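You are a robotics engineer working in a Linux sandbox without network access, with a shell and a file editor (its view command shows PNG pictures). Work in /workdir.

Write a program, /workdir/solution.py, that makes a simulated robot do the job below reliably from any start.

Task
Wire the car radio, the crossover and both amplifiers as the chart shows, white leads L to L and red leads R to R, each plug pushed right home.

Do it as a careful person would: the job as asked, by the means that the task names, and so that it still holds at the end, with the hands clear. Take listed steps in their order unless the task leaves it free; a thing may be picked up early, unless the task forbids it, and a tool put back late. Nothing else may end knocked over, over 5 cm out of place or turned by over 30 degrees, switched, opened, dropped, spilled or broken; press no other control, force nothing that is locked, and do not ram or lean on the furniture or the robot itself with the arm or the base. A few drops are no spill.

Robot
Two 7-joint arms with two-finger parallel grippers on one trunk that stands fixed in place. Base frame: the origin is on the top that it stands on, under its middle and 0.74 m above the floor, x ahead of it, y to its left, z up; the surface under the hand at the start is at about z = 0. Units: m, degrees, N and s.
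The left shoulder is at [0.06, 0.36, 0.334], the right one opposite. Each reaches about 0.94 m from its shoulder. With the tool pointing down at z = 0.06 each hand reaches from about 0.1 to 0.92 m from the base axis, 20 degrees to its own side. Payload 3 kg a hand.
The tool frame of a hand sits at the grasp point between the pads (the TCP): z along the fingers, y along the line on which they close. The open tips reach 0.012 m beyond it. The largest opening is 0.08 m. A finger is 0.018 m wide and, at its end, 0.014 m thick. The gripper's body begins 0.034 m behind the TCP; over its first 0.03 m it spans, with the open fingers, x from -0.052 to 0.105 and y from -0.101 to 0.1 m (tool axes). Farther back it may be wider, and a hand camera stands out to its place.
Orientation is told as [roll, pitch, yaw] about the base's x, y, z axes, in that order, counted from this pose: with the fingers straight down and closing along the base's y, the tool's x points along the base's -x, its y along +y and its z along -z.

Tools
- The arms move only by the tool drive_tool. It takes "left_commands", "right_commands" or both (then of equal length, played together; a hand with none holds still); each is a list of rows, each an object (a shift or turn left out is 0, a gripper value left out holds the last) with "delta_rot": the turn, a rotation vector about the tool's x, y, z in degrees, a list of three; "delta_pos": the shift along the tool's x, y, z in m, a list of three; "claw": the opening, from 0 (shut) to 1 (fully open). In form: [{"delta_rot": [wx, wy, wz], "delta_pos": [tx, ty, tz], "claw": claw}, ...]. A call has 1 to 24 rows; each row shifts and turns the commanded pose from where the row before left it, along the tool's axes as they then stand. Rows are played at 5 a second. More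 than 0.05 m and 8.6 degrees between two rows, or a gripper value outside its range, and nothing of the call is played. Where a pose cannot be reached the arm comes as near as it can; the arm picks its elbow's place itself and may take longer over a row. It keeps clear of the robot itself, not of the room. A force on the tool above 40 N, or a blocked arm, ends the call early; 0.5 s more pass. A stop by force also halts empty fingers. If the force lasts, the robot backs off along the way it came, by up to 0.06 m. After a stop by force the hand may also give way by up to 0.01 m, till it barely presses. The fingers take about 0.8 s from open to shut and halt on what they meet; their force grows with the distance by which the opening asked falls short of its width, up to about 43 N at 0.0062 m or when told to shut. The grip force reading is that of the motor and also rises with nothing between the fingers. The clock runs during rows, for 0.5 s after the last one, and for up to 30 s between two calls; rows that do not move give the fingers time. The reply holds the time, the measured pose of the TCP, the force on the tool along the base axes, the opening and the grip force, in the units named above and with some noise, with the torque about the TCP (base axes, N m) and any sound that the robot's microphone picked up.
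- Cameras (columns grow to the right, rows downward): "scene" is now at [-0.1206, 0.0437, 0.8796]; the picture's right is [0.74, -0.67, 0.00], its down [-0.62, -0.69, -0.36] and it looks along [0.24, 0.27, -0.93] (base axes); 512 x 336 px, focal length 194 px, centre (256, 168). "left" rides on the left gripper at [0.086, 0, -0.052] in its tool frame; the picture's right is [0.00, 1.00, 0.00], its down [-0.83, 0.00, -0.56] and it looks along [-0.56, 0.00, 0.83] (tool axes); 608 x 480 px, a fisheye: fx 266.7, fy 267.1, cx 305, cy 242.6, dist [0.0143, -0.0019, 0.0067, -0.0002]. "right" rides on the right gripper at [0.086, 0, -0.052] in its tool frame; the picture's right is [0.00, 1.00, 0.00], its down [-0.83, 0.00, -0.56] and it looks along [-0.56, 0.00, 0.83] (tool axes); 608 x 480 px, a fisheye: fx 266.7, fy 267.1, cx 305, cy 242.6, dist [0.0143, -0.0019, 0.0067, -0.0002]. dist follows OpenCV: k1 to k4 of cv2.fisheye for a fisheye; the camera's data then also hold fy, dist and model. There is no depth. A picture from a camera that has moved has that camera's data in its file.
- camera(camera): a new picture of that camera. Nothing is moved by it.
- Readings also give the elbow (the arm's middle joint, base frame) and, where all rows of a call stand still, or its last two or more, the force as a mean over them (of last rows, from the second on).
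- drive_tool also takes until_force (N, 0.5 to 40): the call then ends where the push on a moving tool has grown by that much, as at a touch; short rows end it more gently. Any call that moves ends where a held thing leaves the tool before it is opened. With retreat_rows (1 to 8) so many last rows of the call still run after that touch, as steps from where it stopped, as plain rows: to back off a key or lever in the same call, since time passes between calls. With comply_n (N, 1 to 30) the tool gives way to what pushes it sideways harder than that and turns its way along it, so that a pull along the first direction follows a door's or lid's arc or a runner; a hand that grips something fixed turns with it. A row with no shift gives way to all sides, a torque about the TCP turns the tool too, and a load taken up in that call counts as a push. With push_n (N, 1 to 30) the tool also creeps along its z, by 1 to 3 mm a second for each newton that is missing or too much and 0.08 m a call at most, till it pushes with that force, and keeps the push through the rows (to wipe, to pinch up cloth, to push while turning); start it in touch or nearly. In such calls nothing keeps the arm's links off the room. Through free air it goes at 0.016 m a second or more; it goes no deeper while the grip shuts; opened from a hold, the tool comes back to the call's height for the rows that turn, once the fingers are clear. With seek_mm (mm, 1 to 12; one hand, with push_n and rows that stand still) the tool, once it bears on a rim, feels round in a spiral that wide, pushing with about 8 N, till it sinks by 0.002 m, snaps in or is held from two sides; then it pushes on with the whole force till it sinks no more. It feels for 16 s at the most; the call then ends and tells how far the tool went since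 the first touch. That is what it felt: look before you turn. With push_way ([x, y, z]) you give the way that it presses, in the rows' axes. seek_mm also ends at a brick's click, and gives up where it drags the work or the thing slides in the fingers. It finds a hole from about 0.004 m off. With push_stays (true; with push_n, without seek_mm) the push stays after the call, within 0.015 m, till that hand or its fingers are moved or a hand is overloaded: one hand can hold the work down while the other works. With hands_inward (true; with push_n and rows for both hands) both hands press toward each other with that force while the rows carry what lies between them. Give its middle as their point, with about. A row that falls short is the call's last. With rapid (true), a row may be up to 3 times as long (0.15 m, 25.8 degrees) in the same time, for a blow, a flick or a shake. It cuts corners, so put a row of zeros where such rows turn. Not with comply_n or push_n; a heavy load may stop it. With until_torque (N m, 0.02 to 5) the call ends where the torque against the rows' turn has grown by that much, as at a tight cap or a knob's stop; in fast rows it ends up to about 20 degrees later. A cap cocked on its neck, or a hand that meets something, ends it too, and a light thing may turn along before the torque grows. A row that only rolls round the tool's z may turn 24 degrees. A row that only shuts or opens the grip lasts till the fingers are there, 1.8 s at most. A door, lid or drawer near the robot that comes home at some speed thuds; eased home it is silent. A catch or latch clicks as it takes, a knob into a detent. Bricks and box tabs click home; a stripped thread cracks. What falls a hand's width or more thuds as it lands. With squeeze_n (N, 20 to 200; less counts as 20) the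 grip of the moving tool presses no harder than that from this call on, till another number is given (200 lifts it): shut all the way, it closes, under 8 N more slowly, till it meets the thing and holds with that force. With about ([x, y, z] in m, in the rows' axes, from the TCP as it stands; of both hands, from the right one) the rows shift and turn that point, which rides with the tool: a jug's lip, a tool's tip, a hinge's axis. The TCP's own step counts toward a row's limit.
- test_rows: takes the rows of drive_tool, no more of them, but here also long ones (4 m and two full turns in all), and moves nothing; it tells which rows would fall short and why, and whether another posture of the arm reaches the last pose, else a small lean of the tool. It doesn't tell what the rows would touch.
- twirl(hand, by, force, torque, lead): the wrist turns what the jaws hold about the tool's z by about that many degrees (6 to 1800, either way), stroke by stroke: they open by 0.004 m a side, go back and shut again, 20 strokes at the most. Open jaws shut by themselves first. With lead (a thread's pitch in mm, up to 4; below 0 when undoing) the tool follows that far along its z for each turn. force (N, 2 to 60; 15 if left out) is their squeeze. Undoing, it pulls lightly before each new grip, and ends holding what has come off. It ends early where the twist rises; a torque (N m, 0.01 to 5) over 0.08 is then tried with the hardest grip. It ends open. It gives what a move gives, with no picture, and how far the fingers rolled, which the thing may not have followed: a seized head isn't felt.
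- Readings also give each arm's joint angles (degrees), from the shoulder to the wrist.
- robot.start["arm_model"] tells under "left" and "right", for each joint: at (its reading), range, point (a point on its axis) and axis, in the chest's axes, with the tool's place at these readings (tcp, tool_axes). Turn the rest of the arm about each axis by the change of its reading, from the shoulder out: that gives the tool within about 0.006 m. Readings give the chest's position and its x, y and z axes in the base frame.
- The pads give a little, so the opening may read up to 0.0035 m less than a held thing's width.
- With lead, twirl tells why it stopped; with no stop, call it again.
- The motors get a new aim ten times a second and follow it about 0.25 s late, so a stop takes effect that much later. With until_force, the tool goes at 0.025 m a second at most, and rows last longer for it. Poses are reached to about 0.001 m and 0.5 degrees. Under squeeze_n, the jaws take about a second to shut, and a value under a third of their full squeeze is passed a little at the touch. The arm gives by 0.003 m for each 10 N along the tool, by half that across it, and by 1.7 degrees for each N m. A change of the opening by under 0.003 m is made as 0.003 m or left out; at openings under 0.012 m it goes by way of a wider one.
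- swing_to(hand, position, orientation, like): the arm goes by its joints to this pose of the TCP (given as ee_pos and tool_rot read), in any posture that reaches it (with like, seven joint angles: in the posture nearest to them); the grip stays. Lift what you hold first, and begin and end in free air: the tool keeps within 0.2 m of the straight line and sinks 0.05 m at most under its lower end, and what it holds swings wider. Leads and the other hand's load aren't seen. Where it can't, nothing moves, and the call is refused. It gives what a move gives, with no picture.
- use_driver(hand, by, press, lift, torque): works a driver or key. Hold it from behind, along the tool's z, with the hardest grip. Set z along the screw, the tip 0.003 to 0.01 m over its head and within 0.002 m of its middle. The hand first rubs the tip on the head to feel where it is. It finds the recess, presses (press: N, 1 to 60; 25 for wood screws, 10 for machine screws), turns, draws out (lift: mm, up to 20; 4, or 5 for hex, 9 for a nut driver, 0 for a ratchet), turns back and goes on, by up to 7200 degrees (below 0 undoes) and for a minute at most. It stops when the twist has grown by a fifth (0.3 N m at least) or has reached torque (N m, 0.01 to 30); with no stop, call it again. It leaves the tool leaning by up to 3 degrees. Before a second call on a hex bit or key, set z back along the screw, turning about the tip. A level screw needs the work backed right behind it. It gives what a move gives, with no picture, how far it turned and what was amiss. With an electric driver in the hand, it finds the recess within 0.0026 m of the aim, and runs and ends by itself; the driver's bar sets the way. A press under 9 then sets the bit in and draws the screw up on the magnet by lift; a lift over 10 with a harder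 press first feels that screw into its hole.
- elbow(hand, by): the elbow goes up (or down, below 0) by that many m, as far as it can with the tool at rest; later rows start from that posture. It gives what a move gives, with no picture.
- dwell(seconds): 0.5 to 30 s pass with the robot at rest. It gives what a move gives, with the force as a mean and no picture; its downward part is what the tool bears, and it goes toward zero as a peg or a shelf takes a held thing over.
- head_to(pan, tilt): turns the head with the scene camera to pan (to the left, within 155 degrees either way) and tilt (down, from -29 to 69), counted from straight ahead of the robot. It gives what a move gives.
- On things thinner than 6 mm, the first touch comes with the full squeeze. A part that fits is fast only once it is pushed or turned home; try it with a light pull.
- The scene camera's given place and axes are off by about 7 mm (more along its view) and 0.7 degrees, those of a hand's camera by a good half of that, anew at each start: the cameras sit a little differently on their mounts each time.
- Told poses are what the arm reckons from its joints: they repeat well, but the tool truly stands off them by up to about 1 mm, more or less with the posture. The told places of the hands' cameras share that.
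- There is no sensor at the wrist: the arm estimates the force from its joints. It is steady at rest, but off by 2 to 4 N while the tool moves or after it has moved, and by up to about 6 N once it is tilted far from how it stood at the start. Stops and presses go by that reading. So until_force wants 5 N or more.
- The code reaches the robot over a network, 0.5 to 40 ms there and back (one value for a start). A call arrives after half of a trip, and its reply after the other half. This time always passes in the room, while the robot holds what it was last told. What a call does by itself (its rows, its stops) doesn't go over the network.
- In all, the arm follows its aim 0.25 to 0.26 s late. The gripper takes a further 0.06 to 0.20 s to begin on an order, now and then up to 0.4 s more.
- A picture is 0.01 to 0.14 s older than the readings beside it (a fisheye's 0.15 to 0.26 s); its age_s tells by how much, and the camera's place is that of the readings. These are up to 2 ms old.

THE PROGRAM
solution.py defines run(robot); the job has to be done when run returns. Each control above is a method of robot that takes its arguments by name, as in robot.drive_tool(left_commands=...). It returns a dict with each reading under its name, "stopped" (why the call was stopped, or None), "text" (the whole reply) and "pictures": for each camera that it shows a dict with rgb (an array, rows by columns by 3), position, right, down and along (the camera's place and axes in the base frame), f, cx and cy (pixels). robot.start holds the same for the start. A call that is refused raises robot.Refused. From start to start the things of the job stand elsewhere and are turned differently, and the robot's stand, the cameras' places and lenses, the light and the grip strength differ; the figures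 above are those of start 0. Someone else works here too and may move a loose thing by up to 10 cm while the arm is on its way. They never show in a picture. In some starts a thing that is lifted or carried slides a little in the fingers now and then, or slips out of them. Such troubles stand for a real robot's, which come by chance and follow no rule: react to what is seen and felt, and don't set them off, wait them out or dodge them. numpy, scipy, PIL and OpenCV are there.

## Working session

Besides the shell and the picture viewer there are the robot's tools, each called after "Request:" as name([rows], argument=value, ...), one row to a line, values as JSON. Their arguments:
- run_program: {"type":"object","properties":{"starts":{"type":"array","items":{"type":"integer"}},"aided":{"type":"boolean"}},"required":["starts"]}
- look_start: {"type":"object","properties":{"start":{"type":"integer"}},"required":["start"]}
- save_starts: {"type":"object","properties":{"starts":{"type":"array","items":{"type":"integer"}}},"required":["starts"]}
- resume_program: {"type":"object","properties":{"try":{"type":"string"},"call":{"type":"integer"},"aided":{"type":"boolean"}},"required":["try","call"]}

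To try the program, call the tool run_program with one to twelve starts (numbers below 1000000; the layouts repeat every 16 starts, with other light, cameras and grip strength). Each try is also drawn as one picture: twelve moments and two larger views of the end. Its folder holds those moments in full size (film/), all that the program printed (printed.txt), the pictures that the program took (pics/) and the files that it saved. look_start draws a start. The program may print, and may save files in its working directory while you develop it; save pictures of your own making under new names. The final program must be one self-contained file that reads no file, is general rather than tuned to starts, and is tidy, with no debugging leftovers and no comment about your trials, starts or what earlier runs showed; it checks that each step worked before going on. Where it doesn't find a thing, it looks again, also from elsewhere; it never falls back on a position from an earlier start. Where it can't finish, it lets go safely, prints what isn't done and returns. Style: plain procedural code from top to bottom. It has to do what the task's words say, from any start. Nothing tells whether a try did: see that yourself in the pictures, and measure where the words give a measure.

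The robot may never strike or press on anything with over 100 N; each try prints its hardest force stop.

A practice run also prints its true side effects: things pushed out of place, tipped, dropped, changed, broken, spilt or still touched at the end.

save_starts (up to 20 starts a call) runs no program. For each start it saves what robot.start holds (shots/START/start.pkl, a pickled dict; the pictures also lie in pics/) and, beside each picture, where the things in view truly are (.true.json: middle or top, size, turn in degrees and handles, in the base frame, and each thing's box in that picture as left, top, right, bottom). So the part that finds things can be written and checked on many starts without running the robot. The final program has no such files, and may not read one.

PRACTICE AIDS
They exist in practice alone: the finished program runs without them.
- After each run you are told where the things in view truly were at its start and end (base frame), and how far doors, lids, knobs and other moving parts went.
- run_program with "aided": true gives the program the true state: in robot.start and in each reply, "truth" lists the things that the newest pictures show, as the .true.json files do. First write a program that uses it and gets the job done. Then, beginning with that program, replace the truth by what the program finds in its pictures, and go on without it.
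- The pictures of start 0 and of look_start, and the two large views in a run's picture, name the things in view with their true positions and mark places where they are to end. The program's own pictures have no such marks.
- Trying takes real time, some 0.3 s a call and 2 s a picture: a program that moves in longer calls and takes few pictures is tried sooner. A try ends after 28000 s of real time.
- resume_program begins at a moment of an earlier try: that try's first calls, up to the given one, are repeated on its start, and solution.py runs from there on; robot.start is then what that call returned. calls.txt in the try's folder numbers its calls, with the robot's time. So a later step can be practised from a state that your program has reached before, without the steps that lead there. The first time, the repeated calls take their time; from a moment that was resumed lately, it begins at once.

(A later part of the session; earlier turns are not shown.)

View /workdir/tmp/a.png

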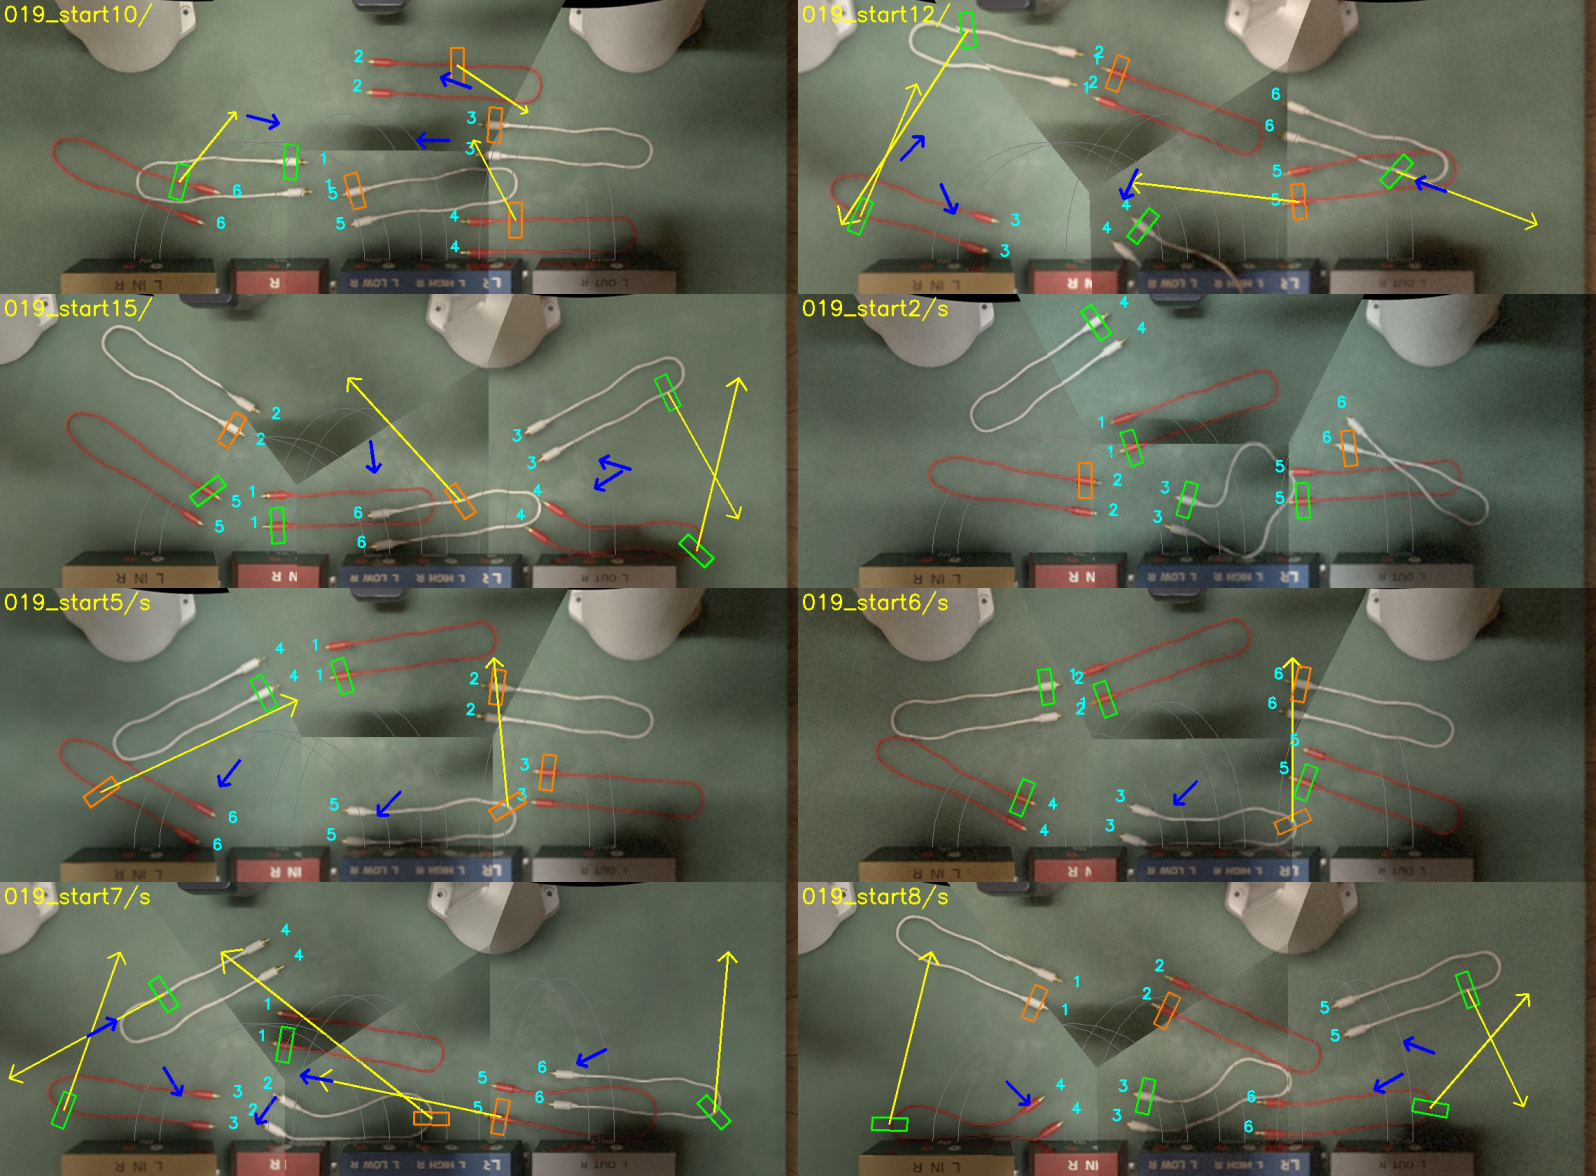

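```bash
cd /workdir && ls && ls src dev runs && wc -l src/* && cat src/10_head.py src/20_motion.py
```

```text
__pycache__
dev
pics
runs
shots
solution.py
src
src_v1
start0
tmp
dev:
base.py
build.sh
cal1.py
coarse.py
debug.py
e1.py
e2.py
e3.py
e4.py
e5.py
e6.py
e7.py
e8.py
geo.py
mont.py
off.py
rounds.py
t2.py
t3.py
t4.py
t5.py
t6.py
t7.py
t8.py
t9.py
t_cal.py
u1.py
u2.py
u3.py
u4.py
u5.py
u6.py
watch.py
z1.py
z2.py

runs:
002_start1
003_start2
004_start2
005_start2
006_start2
007_start2
008_start2
009_start0
009_start11
010_start1
010_start12
010_start13
010_start14
010_start3
010_start4
010_start7
010_start9
011_start0
012_start1
013_start1
014_start11
014_start3
015_start3
016_start11
017_start11
018_start11
019_start10
019_start12
019_start15
019_start2
019_start5
019_start6
019_start7
019_start8

src:
10_head.py
20_motion.py
30_camera.py
40_units.py
50_leads.py
60_looking.py
70_planning.py
80_acting.py
   57 src/10_head.py
  107 src/20_motion.py
   50 src/30_camera.py
  121 src/40_units.py
  278 src/50_leads.py
   92 src/60_looking.py
  351 src/70_planning.py
  154 src/80_acting.py
 1210 total
"""Wire the car radio, the crossover and both amplifiers with the six audio leads.

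The hand cameras are calibrated on the sockets. Then, again and again, the table is
surveyed, the leads are traced, and one plug is carried to its socket and pushed home.
A plug that cannot be taken where it lies is first drawn into the open.

Poses are [x, y, z, roll, pitch, yaw] and the spots of plugs and cords are [x, y, z, yaw],
in the base frame, in metres and degrees. A socket is (pair, colour).
"""
import itertools

import cv2
import numpy as np
from scipy.optimize import least_squares, minimize
from scipy.spatial.transform import Rotation

HANDS = ("left", "right")
COLOURS = ("white", "red")

# The chart: which pair of sockets is joined to which. White is L, red is R.
CHART = (("low", "bass"), ("high", "treble"), ("radio", "in"))

# The units: depth, width and height, and the middle of each socket pair along the front.
UNITS = {
    "radio": {"size": (0.150, 0.172, 0.050), "pairs": {"radio": 0.0}},
    "crossover": {"size": (0.100, 0.246, 0.050), "pairs": {"in": 0.082, "high": 0.0, "low": -0.082}},
    "treble": {"size": (0.130, 0.136, 0.050), "pairs": {"treble": 0.0}},
    "bass": {"size": (0.160, 0.190, 0.056), "pairs": {"bass": 0.0}},
}
SOCKET_SIDE = {"white": 0.018, "red": -0.018}
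SOCKET_HEIGHT = 0.032

# The leads. A plug's place is the middle of its body.
PLUG_RADIUS = 0.006
RADIUS = {"plug": PLUG_RADIUS, "cord": 0.002}
RAISED = 0.018
BODY_TO_TIP = 0.025
BODY_TO_MOUTH = 0.016
CORD_LENGTH = 0.435
CORD_STEP = 0.005
CORD_HEIGHTS = np.arange(0.002, 0.069, 0.003)
LOST_CORD = 80.0

# The robot.
SHOULDER = {"left": np.array([0.06, 0.36]), "right": np.array([0.06, -0.36])}
SHOULDER_HEIGHT = 0.334
HEAD_POST = np.array([-0.01, 0.0])
SIDE = {"left": 1, "right": -1}
OTHER = {"left": "right", "right": "left"}
FINGERS_DOWN = np.diag([-1.0, 1.0, -1.0])
OPENING = {"plug": 0.022, "cord": 0.016}
HELD_WIDTH = {"plug": (0.009, 0.0125), "cord": (0.002, 0.0042)}
CARRY_HEIGHT = {"plug": 0.09, "cord": 0.056}
HOVER_HEIGHT = 0.09

# What the program knows so far; filled in by run().
S = {}

# ---------------------------------------------------------------- moving

def wrap(angle):
    return (angle + 180.0) % 360.0 - 180.0


def unit_vector(yaw):
    return np.stack([np.cos(np.radians(yaw)), np.sin(np.radians(yaw))], axis=-1)


def heading_of(vector):
    return np.degrees(np.arctan2(vector[..., 1], vector[..., 0]))


def axes_of(pose):
    return Rotation.from_euler("xyz", pose[..., 3:], degrees=True).as_matrix() @ FINGERS_DOWN


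def wrist_middle(hand, place):
    """The yaw at which the last joint stands in the middle of its range."""
    return heading_of(place[..., :2] - SHOULDER[hand]) - 45.0 * SIDE[hand]


def make_pose(hand, place, yaw=0.0, pitch=0.0, roll=0.0):
    """A pose whose yaw is counted the way round that the wrist can turn."""
    middle = wrist_middle(hand, np.asarray(place))
    return np.array([*place, roll, pitch, middle + wrap(yaw - middle)], float)


def reading(hand, name):
    return S["reply"][f"{hand}_{name}"]


def pose_of(hand):
    roll, pitch, yaw = reading(hand, "tool_rot")
    return make_pose(hand, reading(hand, "ee_pos"), yaw, pitch, roll)


def raised(pose, height):
    return np.array([pose[0], pose[1], height, *pose[3:]])


def flange_of(poses):
    return poses[..., :3] - 0.21 * axes_of(poses)[..., 2]


def in_the_open(hand, pose):
    """The nearest pose at which the hand can turn freely, away from the arms' bases, the head's post and the fronts."""
    pose = np.array(pose, float)
    if pose[2] < 0.07:
        pose[0] = min(pose[0], front_line() - 0.047)
    lean = flange_of(pose)[:2] - pose[:2]
    for centre, radius in ((HEAD_POST, 0.19), (SHOULDER[OTHER[hand]] - lean, 0.21), (SHOULDER[hand] - lean, 0.306)):
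        offset = pose[:2] - centre
        pose[:2] = centre + offset * max(1.0, radius / np.linalg.norm(offset))
    return pose


def route(hand, start, goal):
    """Poses that lead from one pose to another through the open."""
    first, last = in_the_open(hand, start), in_the_open(hand, goal)
    count = int(np.linalg.norm(last[:2] - first[:2]) / 0.11) + 1
    return [in_the_open(hand, first + (last - first) * k / count) for k in range(count + 1)] + [goal]


def rows_through(hand, poses, step, turn):
    """Rows that lead from where the hand stands through these poses."""
    rows, last = [], pose_of(hand)
    for goal in poses:
        change = goal - last
        count = int(np.ceil(max(np.linalg.norm(change[:3]) / step, np.abs(change[3:]).sum() / turn) - 1e-4))
        for k in range(count):
            before, after = axes_of(last + change * k / count), axes_of(last + change * (k + 1) / count)
            rows.append({"delta_pos": (before.T @ change[:3] / count).tolist(),
                         "delta_rot": Rotation.from_matrix(before.T @ after).as_rotvec(degrees=True).tolist()})
        last = goal
    return rows or [{}]


def drive(hand, rows, **options):
    """Play the rows; True if nothing stopped them."""
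    for first in range(0, len(rows), 24):
        S["reply"] = S["robot"].drive_tool(**{f"{hand}_commands": rows[first:first + 24]}, **options)
        if S["reply"]["stopped"]:
            return False
    return True


def move(hand, poses, step=0.045, opening=None, **options):
    """Go through the poses; True if the hand arrived."""
    rows = rows_through(hand, poses, step, 8.3)
    if opening is not None:
        rows[0]["claw"] = opening / 0.08
    unstopped = drive(hand, rows, **options)
    miss = pose_of(hand) - poses[-1]
    return unstopped and np.linalg.norm(miss[:3]) < 0.008 and np.abs(wrap(miss[3:])).max() < 3.0


def in_reach(hand, poses):
    """Ask the robot whether it can go through the poses from where it stands."""
    rows = rows_through(hand, poses, 0.25, 90.0)[:24]
    try:
        return "fall short" not in S["robot"].test_rows(**{f"{hand}_commands": rows})["text"]
    except S["robot"].Refused:
        return False
```

```bash
cd /workdir && cat src/30_camera.py src/40_units.py src/60_looking.py
```

```text
# ---------------------------------------------------------------- pictures

def remounted(picture, error):
    """The picture with its camera shifted and turned (in its own axes) by the mount's error."""
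    axes = picture["told_axes"]
    return dict(picture, position=picture["told_position"] + axes @ error[:3],
                axes=axes @ Rotation.from_rotvec(error[3:]).as_matrix())


def prepared(raw, camera):
    picture = {"rgb": np.asarray(raw["rgb"])[..., :3], "camera": camera,
               "told_position": np.asarray(raw["position"], float),
               "told_axes": np.stack([raw["right"], raw["down"], raw["along"]], axis=1),
               "focal": np.array([raw["f"], raw.get("fy", raw["f"])]),
               "centre": np.array([raw["cx"], raw["cy"]]),
               "dist": np.asarray(raw["dist"]) if raw.get("model") == "fisheye" else None}
    return remounted(picture, S["mount"][camera])


def photograph(hand):
    """A picture from a hand's camera, taken once the arm has come to rest."""
    S["reply"] = S["robot"].dwell(seconds=0.5)
    picture = prepared(S["robot"].camera(camera=hand)["pictures"][hand], hand)
    picture["pose"] = pose_of(hand)
    return picture


def project(picture, points):
    local = (np.asarray(points) - picture["position"]) @ picture["axes"]
    if picture["dist"] is None:
        return picture["centre"] + picture["focal"] * local[..., :2] / np.maximum(local[..., 2:], 1e-6)
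    radius = np.hypot(local[..., 0], local[..., 1]) + 1e-12
    angle = np.arctan2(radius, local[..., 2])
    bent = angle * np.polyval([*picture["dist"][::-1], 1.0], angle ** 2)
    return picture["centre"] + picture["focal"] * local[..., :2] * (bent / radius)[..., None]


def sample(picture, points, image=None):
    """The picture's colours at a grid of points in the room."""
    pixels = project(picture, points).astype(np.float32)
    image = picture["rgb"] if image is None else image
    return cv2.remap(image, pixels[..., 0], pixels[..., 1], cv2.INTER_CUBIC).astype(np.float32)


def level_grid(corner, shape, pitch, height):
    """Points of a level plane; rows run along x and columns along y."""
    rows, columns = np.indices(shape)
    return np.stack([corner[0] + rows * pitch, corner[1] + columns * pitch, np.full(shape, height)], axis=-1)


# ---------------------------------------------------------------- the units and their sockets

def top_colour(unit, rgb):
    """Where the picture has the colour of this unit's top."""
    red, green, blue = np.moveaxis(cv2.GaussianBlur(rgb, (0, 0), 1.0) + 4.0, -1, 0)
    if unit == "crossover":
        return (blue > 1.2 * red) & (blue > 1.05 * green)
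    if unit == "treble":
        return (red > 1.6 * green) & (blue > 0.65 * green)
    if unit == "bass":
        return (red > 1.02 * green) & (red < 1.6 * green) & (green > 1.3 * blue)
    return (red > 0.97 * green) & (red < 1.35 * green) & (blue > 0.75 * green) & (blue < 1.15 * green) & (green > 20)


def find_top(unit, pictures, corner, extent):
    """The middle of the unit's front edge, sought in a level window, or None."""
    depth, width, height = UNITS[unit]["size"]
    pitch = 0.002
    grid = level_grid(corner, (int(extent[0] / pitch), int(extent[1] / pitch)), pitch, height)
    inner = (int(width / pitch) | 1, int(depth / pitch) | 1)
    outer = (inner[0] + 12, inner[1] + 12)
    best, place = 0.25, None
    for picture in pictures:
        mask = top_colour(unit, sample(picture, grid)).astype(np.float32)
        on, around = (cv2.boxFilter(mask, -1, size, normalize=False, borderType=cv2.BORDER_CONSTANT)
                      for size in (inner, outer))
        score = on / np.prod(inner) - 0.5 * (around - on) / (np.prod(outer) - np.prod(inner))
        slant = np.abs(grid[..., 1] - picture["position"][1]) / picture["position"][2]
        _, value, _, (column, row) = cv2.minMaxLoc(score / (1.0 + 0.5 * slant ** 2))
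        if value > best:
            best, place = value, np.array([grid[row, column, 0] - depth / 2, grid[row, column, 1], 0.0])
    return place


def socket_place(socket, units=None):
    """The mouth of a socket, given as (pair, colour), and the yaw of a plug that stands in it."""
    pair, colour = socket
    unit = next(name for name in UNITS if pair in UNITS[name]["pairs"])
    x, y, yaw = (units or S["units"])[unit]
    side = (UNITS[unit]["pairs"][pair] + SOCKET_SIDE[colour]) * unit_vector(yaw + 90.0)
    return np.array([x + side[0], y + side[1], SOCKET_HEIGHT]), yaw


def ring_match(picture, place, yaw, colour, sideways, upward):
    """How well a ring matches round this place on a front: scores, and the points they belong to."""
    pitch, half = 0.0004, 30
    ups, sides = (np.arange(-half - int(reach / pitch), half + int(reach / pitch) + 1) * pitch
                  for reach in (upward, sideways))
    points = place + sides[None, :, None] * [*unit_vector(yaw + 90.0), 0.0] + ups[:, None, None] * [0.0, 0.0, 1.0]
    rgb = sample(picture, points)
    strength = rgb[..., 0] - rgb[..., 1] if colour == "red" else rgb.min(axis=-1)
    radius = np.hypot(*np.mgrid[-half:half + 1, -half:half + 1]) * pitch
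    ring = cv2.GaussianBlur(((radius < 0.008) & (radius > 0.0025)).astype(np.float32), (0, 0), 1.3)
    return cv2.matchTemplate(strength, ring, cv2.TM_CCOEFF_NORMED), points[half:-half, half:-half]


def find_ring(picture, place, yaw, colour, search):
    """The middle of the socket's ring close to this place, or None."""
    match, points = ring_match(picture, place, yaw, colour, search, search)
    _, value, _, (column, row) = cv2.minMaxLoc(match)
    if value < 0.78 or not (0 < row < match.shape[0] - 1 and 0 < column < match.shape[1] - 1):
        return None
    up, side = ((line[0] - line[2]) / (2 * (line[0] - 2 * line[1] + line[2]) - 1e-9)
                for line in (match[row - 1:row + 2, column], match[row, column - 1:column + 2]))
    return points[row, column] + up * (points[1, 0] - points[0, 0]) + side * (points[0, 1] - points[0, 0])


def front_shift(picture, sockets, search):
    """The level shift that lays a unit's sockets best onto the rings in the picture."""
    best, shift = -1.0, None
    for ahead in np.arange(-search, search + 0.001, 0.003):
        total = 0.0
        for socket in sockets:
            place, yaw = socket_place(socket)
            match, points = ring_match(picture, place + [ahead, 0, 0], yaw, socket[1], search, 0.0013)
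            total = total + match.max(axis=0)
        if total.max() > best:
            best, shift = total.max(), points[len(points) // 2, total.argmax()] - place
    return shift


def ring_sightings(pictures, search):
    """Every ring that the pictures show from close by, with its pixel."""
    sightings = []
    for picture, unit in itertools.product(pictures, UNITS):
        picture = remounted(picture, S["mount"][picture["camera"]])
        sockets = [socket for socket in itertools.product(UNITS[unit]["pairs"], COLOURS)
                   if np.linalg.norm(socket_place((socket[0], "red"))[0] - picture["position"]) < 0.28]
        shift = front_shift(picture, sockets, search) if sockets and search else 0.0
        for socket in sockets:
            place, yaw = socket_place(socket)
            ring = find_ring(picture, place + shift, yaw, socket[1], 0.005)
            if ring is not None:
                sightings.append((picture, socket, project(picture, ring)))
    return sightings


def adjust(sightings):
    """Fit the units' places and the hand cameras' mounts to the sighted rings."""
    rough = np.concatenate([S["units"][unit] for unit in UNITS])
    spread = np.array([0.02, 0.02, 1.5] * len(UNITS) + [0.004, 0.004, 0.006, 0.007, 0.007, 0.007] * 2)
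    expected = np.concatenate([rough * np.tile([1, 1, 0], len(UNITS)), np.zeros(12)])

    def unpack(values):
        return dict(zip(UNITS, values[:-12].reshape(-1, 3))), dict(zip(HANDS, values[-12:].reshape(2, 6)))

    def misses(values):
        units, mounts = unpack(values)
        seen = [project(remounted(picture, mounts[picture["camera"]]), socket_place(socket, units)[0]) - pixel
                for picture, socket, pixel in sightings]
        return np.concatenate([*seen, 0.4 * (values - expected) / spread])

    first = np.concatenate([rough, *(S["mount"][hand] for hand in HANDS)])
    fit = least_squares(misses, first, loss="soft_l1", f_scale=0.6, x_scale=spread, max_nfev=30)
    units, mounts = unpack(fit.x)
    S["units"].update(units)
    S["mount"].update(mounts)
    errors = np.linalg.norm(fit.fun[:2 * len(sightings)].reshape(-1, 2), axis=1)
    return [sighting for sighting, error in zip(sightings, errors) if error < 1.5]



# ---------------------------------------------------------------- looking round

def lookout(hand, y, height=0.26):
    return make_pose(hand, [0.35, y, height], 0.0, 20.0)


def swing(hand, pose, like=None):
    """Go to the pose by the joints, in whatever posture reaches it; True if the hand arrived."""
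    options = {} if like is None else {"like": like}
    try:
        S["reply"] = S["robot"].swing_to(hand=hand, position=pose[:3].tolist(),
                                         orientation=wrap(pose[3:]).tolist(), **options)
    except S["robot"].Refused:
        return False
    return np.linalg.norm(pose_of(hand)[:3] - pose[:3]) < 0.01


def go_aloft(hand, goal):
    """Lift the empty hand clear and bring it to a high pose, with the elbow straight above the arm's base."""
    here = pose_of(hand)
    clear = raised(here, max(here[2], HOVER_HEIGHT))
    arrived = move(hand, [clear] + route(hand, clear, goal))
    if not arrived or abs(reading(hand, "joint angles")[2]) > 20:
        turn = -SIDE[hand] * heading_of(goal[:2] - SHOULDER[hand])
        arrived = swing(hand, goal, [turn, -15.0, 0.0, 140.0, 0.0, 35.0, turn])
    return arrived


def station(hand):
    """The y at which a hand waits and looks while the other one works."""
    return S["units"]["crossover"][1] + {"left": 0.22, "right": -0.34}[hand]


def make_room(hand, reach):
    """Take the other hand out of the way of this one, which is to go as far as these y."""
    other = OTHER[hand]
    side, middle = SIDE[other], S["units"]["crossover"][1]
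    needed = min(max(side * y for y in reach) + 0.40, side * middle + {"left": 0.42, "right": 0.85}[other])
    if side * pose_of(other)[1] < needed - 0.02:
        go_aloft(other, lookout(other, side * needed))


def find_units():
    """Find the four units from above; True if all were found."""
    pictures = []
    for shift, height in ((0.0, 0.26), (-0.14, 0.30), (0.08, 0.22)):
        goals = {"left": 0.33 + shift, "right": -0.17 + shift}
        for hand in sorted(HANDS, key=lambda hand: SIDE[hand] * (pose_of(hand)[1] - goals[hand])):
            go_aloft(hand, lookout(hand, goals[hand], height))
        pictures += [photograph(hand) for hand in HANDS]
        middle = find_top("crossover", pictures, (0.3, -0.4), (0.35, 1.1))
        if middle is not None:
            units = {unit: find_top(unit, pictures, middle[:2] - [0.05, 0.65], (0.27, 1.1)) for unit in UNITS}
            if all(place is not None for place in units.values()):
                S["units"].update(units)
                return True
    return False


def measure_sockets():
    """Look at the sockets from close by with both hands; True if every unit was measured."""
    pictures = []
    for back, height in ((0.03, 0.10), (0.05, 0.115), (0.015, 0.125)):
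        x, y = S["units"]["crossover"][:2]
        for hand, stops in (("right", ((-0.12, -25), (-0.28, 25), (-0.40, -20))), ("left", ((-0.06, 25), (0.12, -25), (0.22, 20)))):
            make_room(hand, [y + offset for offset, _ in stops])
            for offset, yaw in stops:
                if move(hand, [make_pose(hand, [x - back, y + offset, height], yaw)]):
                    pictures.append(photograph(hand))
            go_aloft(hand, lookout(hand, station(hand)))
        adjust(ring_sightings(pictures, 0.039))
        rings = adjust(ring_sightings(pictures, 0.0))
        pairs = [socket[0] for _, socket, _ in rings]
        cameras = [picture["camera"] for picture, _, _ in rings]
        if all(pairs.count(pair) >= 2 for link in CHART for pair in link) and all(cameras.count(hand) >= 8 for hand in HANDS):
            return True
    return False


def survey():
    """Four pictures that cover the table in front of the units."""
    middle, pictures = S["units"]["crossover"][1] - 0.06, []
    first = min(HANDS, key=lambda hand: abs(pose_of(hand)[1] - middle))
    behind = make_pose(first, [0.22, min(middle, 0.12), 0.26], 0.0, 10.0)
    make_room(first, [middle, behind[1]])
    for hand, pose in ((first, behind), (first, lookout(first, middle)), (first, lookout(first, station(first))),
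                       (OTHER[first], lookout(OTHER[first], station(OTHER[first])))):
        go_aloft(hand, pose)
        pictures.append(photograph(hand))
    return pictures
```

```bash
cd /workdir && cat src/50_leads.py
```

```text
# ---------------------------------------------------------------- maps of the table

def ramp(values, low, high):
    return np.clip((values - low) / (high - low), 0.0, 1.0)


def front_line():
    return min(unit[0] for unit in S["units"].values())


def table_view(picture, corner, extent):
    """A map of the table, a millimetre to the pixel, of what looks white, red or golden against it."""
    rows = int(1000 * min(extent[0], front_line() + 0.012 - corner[0]))
    grid = level_grid(corner, (rows, int(1000 * extent[1])), 0.001, PLUG_RADIUS)
    rgb = np.clip(sample(picture, grid), 0, 255)
    bare = rgb[:int(1000 * (front_line() - 0.003 - corner[0]))].astype(np.uint8)
    table = cv2.medianBlur(np.pad(bare, ((0, 40), (0, 0), (0, 0)), mode="reflect"), 45)[:rows]
    red, green, blue = np.moveaxis(np.log((cv2.GaussianBlur(rgb, (0, 0), 0.7) + 5.0) / (table + 5.0)), -1, 0)
    seen = rgb.max(axis=-1) > 4
    sight = picture["position"][:2] - grid[..., :2]
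    for shoulder in SHOULDER.values():
        towards = shoulder - grid[..., :2]
        share = np.clip((towards * sight).sum(-1) / ((sight ** 2).sum(-1) + 1e-9), 0.0, 1.0)
        seen &= np.linalg.norm(towards - share[..., None] * sight, axis=-1) > 0.085
    seen &= (grid[..., 0] < front_line()) | (table.max(axis=-1) > 25)
    maps = {"red": ramp(red - green, 0.28, 0.6),
            "white": ramp(green + 0.6 * np.minimum(red - green, 0.2), 0.16, 0.52) * ramp(green - blue, 0.2, 0.05),
            "gold": ramp(green - blue, 0.08, 0.28) * ramp(red, 0.05, 0.3),
            "weight": (0.3 / np.linalg.norm(grid - picture["position"], axis=-1)) ** 3}
    view = {name: (values * seen).astype(np.float32) for name, values in maps.items()}
    view["clutter"] = np.minimum(view["red"] + view["white"] + view["gold"], 1.0)
    view.update(corner=np.asarray(corner), camera=picture["position"], picture=picture)
    return view


def read_map(image, corner, points):
    """The values of a map at these points."""
    cells = ((points[..., :2] - corner) * 1000.0).astype(np.float32)
    flat = cells.reshape(-1, cells.shape[-2], 2)
    values = [cv2.remap(image, part[..., 1], part[..., 0], cv2.INTER_LINEAR)
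              for part in np.split(flat, range(30000, len(flat), 30000))]
    return np.concatenate(values).reshape(cells.shape[:-1])


def look_up(view, layer, points):
    """What one of the view's maps shows along the lines of sight through these points in the room."""
    camera = view["camera"]
    return read_map(view[layer], view["corner"], camera + (points - camera) * (camera[2] - PLUG_RADIUS) / (camera[2] - points[..., 2:]))


def level_map(views, layer, height):
    """A map of how far all views agree that there is something of this layer at this height."""
    total, weight = 0.02, 0.05
    for view in views:
        scale = (view["camera"][2] - PLUG_RADIUS) / (view["camera"][2] - height)
        row, column = (view["camera"][:2] - view["corner"]) * 1000.0 * (1.0 - scale)
        values, weights = (cv2.warpAffine(view[name], np.array([[scale, 0, column], [0, scale, row]]), view[name].shape[::-1],
                                          flags=cv2.INTER_LINEAR | cv2.WARP_INVERSE_MAP) for name in (layer, "weight"))
        total, weight = total + values * weights, weight + weights
    return total / weight


def patch(spots, ahead, aside):
    """For each spot the points that lie so many millimetres ahead of it and beside it."""
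    ahead, aside = (0.001 * values.ravel() for values in np.meshgrid(ahead, aside))
    forward = unit_vector(spots[:, 3])[:, None]
    points = np.repeat(spots[:, None, :3], len(ahead), axis=1)
    points[..., :2] += forward * ahead[:, None] + forward[..., ::-1] * [-1, 1] * aside[:, None]
    return points


# ---------------------------------------------------------------- finding the plugs

def plug_score(view, colour, spots):
    """How much each spot looks like the middle of a plug's body: about 1 for a plain one."""
    def mean(layer, ahead, aside):
        return look_up(view, layer, patch(spots, ahead, aside)).mean(axis=1)

    along = (-10.5, -7, -3.5, 0, 3.5, 7, 10.5)
    return (mean(colour, along, (-4.5, -2, 2, 4.5)) - 0.5 * mean(colour, along, (-8.5, 8.5))
            - 0.5 * mean(colour, (14, 17, 21, 25), (-4.5, -2, 2, 4.5)) - 0.3 * mean(colour, (-15, -18), (-6, 6))
            + 0.3 * mean(colour, (-15, -19, -23), (-1, 1)) + 0.6 * mean("gold", (13.5, 15.5, 18, 21), (-2.5, 0, 2.5))
            - 0.3)


def joint_score(views, colour, spots):
    """The plug score over all views, in which the near ones count most."""
    weights = [look_up(view, "weight", spots[:, None, :3])[:, 0] for view in views]
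    return sum(weight * plug_score(view, colour, spots) for view, weight in zip(views, weights)) / (sum(weights) + 0.01)


def settled(views, colour, spot, rise):
    """The spot close to this one that looks most like a plug, and its score."""
    steps = np.array(list(itertools.product(range(-2, 3), range(-2, 3), (-rise, 0.0, rise) if rise else (0.0,), range(-2, 3))))
    for size in (1.0, 0.4):
        near = spot + size * steps * [0.0007, 0.0007, 1.0, 3.0]
        scores = joint_score(views, colour, near)
        spot = near[scores.argmax()]
    return spot, scores.max()


def same_plug(spots, spot):
    """Whether the spots lie on the plug at this spot."""
    offset = spots[..., :2] - spot[:2]
    return ((np.abs(offset @ unit_vector(spot[3])) < 0.022) & (np.abs(offset @ unit_vector(spot[3] + 90.0)) < 0.009)
            & (np.abs(spots[..., 2] - spot[2]) < 0.014))


def plugs_in_view(view, colour):
    """The spots at which one view shows a plug, taken to lie on the table."""
    thick = np.argwhere(cv2.GaussianBlur(view[colour], (0, 0), 3.5)[::2, ::2] > 0.62) * 0.002 + view["corner"]
    spots = np.column_stack([np.repeat(thick, 30, axis=0), np.full(30 * len(thick), PLUG_RADIUS),
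                             np.tile(np.arange(0.0, 360.0, 12.0), len(thick))])
    scores = plug_score(view, colour, spots) if len(spots) else np.zeros(0)
    found = []
    while len(scores) and scores.max() > 0.35:
        found.append(spots[scores.argmax()])
        scores[same_plug(spots, found[-1])] = 0.0
    return found


def on_sight_line(view, spot, heights):
    """The spots at these heights that the view shows in the same place as this one."""
    shares = (view["camera"][2] - heights) / (view["camera"][2] - spot[2])
    return np.column_stack([view["camera"] + shares[:, None] * (spot[:3] - view["camera"]), np.full(len(heights), spot[3])])


def standing_spot(socket):
    """The spot of a plug that is home in this socket."""
    place, yaw = socket_place(socket)
    return np.array([*(place[:2] - BODY_TO_MOUTH * unit_vector(yaw)), place[2], yaw])


def loose_plugs(views, colour):
    """The spots of the plugs of this colour that are not in a socket, the plainest first."""
    found = []
    heights = np.arange(PLUG_RADIUS, 0.065, 0.002)
    for view in views:
        for spot in plugs_in_view(view, colour):
            if abs(spot[1] - view["camera"][1]) < 0.40:
                line = on_sight_line(view, spot, heights)
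                found.append(settled(views, colour, line[(joint_score(views, colour, line) - 3.0 * heights).argmax()], 0.002))
    standing = [standing_spot(socket) for socket in S["plugged"] if socket[1] == colour]
    plugs = list(standing)
    for spot, score in sorted(found, key=lambda item: -item[1]):
        if score > 0.33 and (spot[0] < front_line() - 0.002 or spot[2] > 0.05) and not any(same_plug(spot, other) for other in plugs):
            plugs.append(spot)
    return plugs[len(standing):6]


def seat_gap(views, socket):
    """How far the plug in this socket stands out beyond home, or None if there is none in it."""
    spot, colour = standing_spot(socket), socket[1]
    body = patch(spot[None], range(-14, -1, 2), (-4, -2, 2, 4))
    weights = [look_up(view, "weight", body).mean() for view in views]
    if sum(weight * look_up(view, colour, body).mean() for view, weight in zip(views, weights)) < 0.5 * sum(weights):
        return None
    along, edges = np.arange(-4.0, 20.0, 0.25), 0.0
    for view, weight in zip(views, weights):
        strip = sample(view["picture"], patch(spot[None], along, (-3, -1, 1, 3)).reshape(4, -1, 3)).mean(axis=0)
        signal = strip[:, 0] - strip[:, 1] if colour == "red" else strip[:, 2]
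        edges = edges + weight ** 2 * np.correlate(signal, [1.0] * 12 + [-1.0] * 12) / (np.median(signal[:40]) + 5.0)
    return 0.001 * (13.5 - along[12 + edges.argmax()])


# ---------------------------------------------------------------- tracing the cords

def cord_costs(views, colour):
    """For every height a map of what it costs a cord of this colour to run through a place."""
    other = COLOURS[colour == COLOURS[0]]
    for view in views:
        view["likely"] = cv2.GaussianBlur(np.maximum(view[colour], 0.55 * view[other]), (0, 0), 1.0)
    return np.array([2.0 * ramp(level_map(views, "likely", height), 0.8, 0.0) ** 1.5 + 2.0 * height for height in CORD_HEIGHTS])


def follow_cord(costs, corner, start):
    """Beam search along a cord: for every step the likeliest ends, their costs and their parents."""
    turns, rises = (values.ravel() for values in np.meshgrid([0.0, 3, -3, 7, -7, 12, -12, 20, -20], [0, -1, 1]))
    level_step = CORD_HEIGHTS[1] - CORD_HEIGHTS[0]
    strides = np.sqrt(CORD_STEP ** 2 - (0.7 * rises * level_step) ** 2)
    ends, totals, bends, steps = start[None], np.zeros(1), np.zeros(1), []
    for _ in range(int(1.15 * CORD_LENGTH / CORD_STEP)):
        yaws = ends[:, 3:] + turns
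        grown = np.column_stack([(ends[:, None, :2] + strides[:, None] * unit_vector(yaws)).reshape(-1, 2),
                                 np.clip(ends[:, 2:3] + rises * level_step, CORD_HEIGHTS[0], CORD_HEIGHTS[-1]).ravel(), yaws.ravel()])
        cells = np.rint((grown[:, [2, 0, 1]] - [CORD_HEIGHTS[0], *corner]) / [level_step, 0.001, 0.001]).astype(int)
        seen = costs.ravel()[np.ravel_multi_index(cells.T, costs.shape, mode="clip")]
        sums = seen + (totals[:, None] + 0.12 * (turns / 15) ** 2 + 0.25 * ((turns - bends[:, None]) / 10) ** 2 + 0.1 * np.abs(rises)).ravel()
        order = np.argsort(sums)[:3000]
        kept = order[np.sort(np.unique(np.floor(grown[order] / [0.003, 0.002, 0.005, 9.0]) @ [1e8, 1e5, 1e3, 1.0], return_index=True)[1])[:500]]
        ends, totals, bends = grown[kept], sums[kept], turns[kept % len(turns)]
        steps.append((ends, totals, kept // len(turns)))
    return steps


def cord_path(steps, last, index):
    path = []
    for ends, _, parents in steps[last::-1]:
        path.append(ends[index])
        index = parents[index]
    return np.array(path[::-1])


def cord_start(spot):
    """Where the cord leaves the plug at this spot, and its heading there."""
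    return np.array([*(spot[:2] - 0.018 * unit_vector(spot[3])), spot[2], spot[3] + 180.0])


def cord_links(costs, corner, ends):
    """For pairs of these ends the likeliest cord between them, as (cost, path from the first to the second).

    Each end is also given as much of its cord as is plain to see.
    """
    links = {}
    for first, end in enumerate(ends):
        steps = follow_cord(costs, corner, cord_start(end["spot"]))
        sure = [step for step, (_, totals, _) in enumerate(steps[:int(CORD_LENGTH / CORD_STEP)]) if totals[0] < 6 + 0.35 * step]
        end["cord"] = cord_path(steps, max(sure, default=0), 0)
        for second, other in enumerate(ends):
            goal = cord_start(other["spot"])
            for step in range(int(0.8 * CORD_LENGTH / CORD_STEP), len(steps) * (second != first)):
                tips, totals, _ = steps[step]
                sums = (totals + (((tips[:, :3] - goal[:3]) / [0.004, 0.004, 0.008]) ** 2).sum(axis=1)
                        + (wrap(tips[:, 3] - goal[3] + 180.0) / 20) ** 2 + (((step + 1) * CORD_STEP - CORD_LENGTH) / 0.012) ** 2)
                if sums.min() < links.get((first, second), (LOST_CORD,))[0]:
                    path = cord_path(steps, step, sums.argmin())
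                    links[first, second] = sums.min(), path
                    links[second, first] = sums.min(), path[::-1] + [0.0, 0.0, 0.0, 180.0]
    return links


def pairings(items):
    if not items:
        yield []
    for k in range(1, len(items)):
        for rest in pairings(items[1:k] + items[k + 1:]):
            yield [(items[0], items[k])] + rest


def partner_of(socket):
    return next((link[link[0] == socket[0]], socket[1]) for link in CHART if socket[0] in link)


def unlikeness(first, second):
    """What speaks against two ends being of one lead, apart from the cords."""
    cost = 0.0
    for end, other in ((first, second), (second, first)):
        if end and end["socket"]:
            partner = partner_of(end["socket"])
            if (other and other["socket"]) != (partner if partner in S["plugged"] else None):
                cost += 20.0
    if first and second:
        now = np.array([first["spot"][:2], second["spot"][:2]])
        if any(np.abs(now - before).max() < 0.008 or np.abs(now[::-1] - before).max() < 0.008 for before in S["pairs seen"]):
            cost -= 20.0
    return cost


def trace_leads(views):
    """The leads, each with its two ends. An end has a spot, a cord and perhaps a socket; it is None if it was not seen."""
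    leads = []
    for colour in COLOURS:
        ends = [{"spot": standing_spot(socket), "socket": socket} for socket in S["plugged"] if socket[1] == colour]
        ends += [{"spot": spot, "socket": None} for spot in loose_plugs(views, colour)]
        links = cord_links(cord_costs(views, colour), views[0]["corner"], ends)
        ends += [None] * (6 - len(ends))
        ranked = sorted((sum(links.get(pair, (LOST_CORD,))[0] + unlikeness(ends[pair[0]], ends[pair[1]])
                             for pair in pairs), pairs) for pairs in pairings(list(range(6))))
        for first, second in ranked[0][1]:
            for pair in ((first, second), (second, first)):
                if pair in links:
                    ends[pair[0]]["cord"] = links[pair][1]
            rival = min(cost for cost, pairs in ranked if (first, second) not in pairs)
            leads.append({"colour": colour, "ends": (ends[first], ends[second]), "margin": rival - ranked[0][0],
                          "cost": links.get((first, second), (LOST_CORD,))[0]})
    return leads
```

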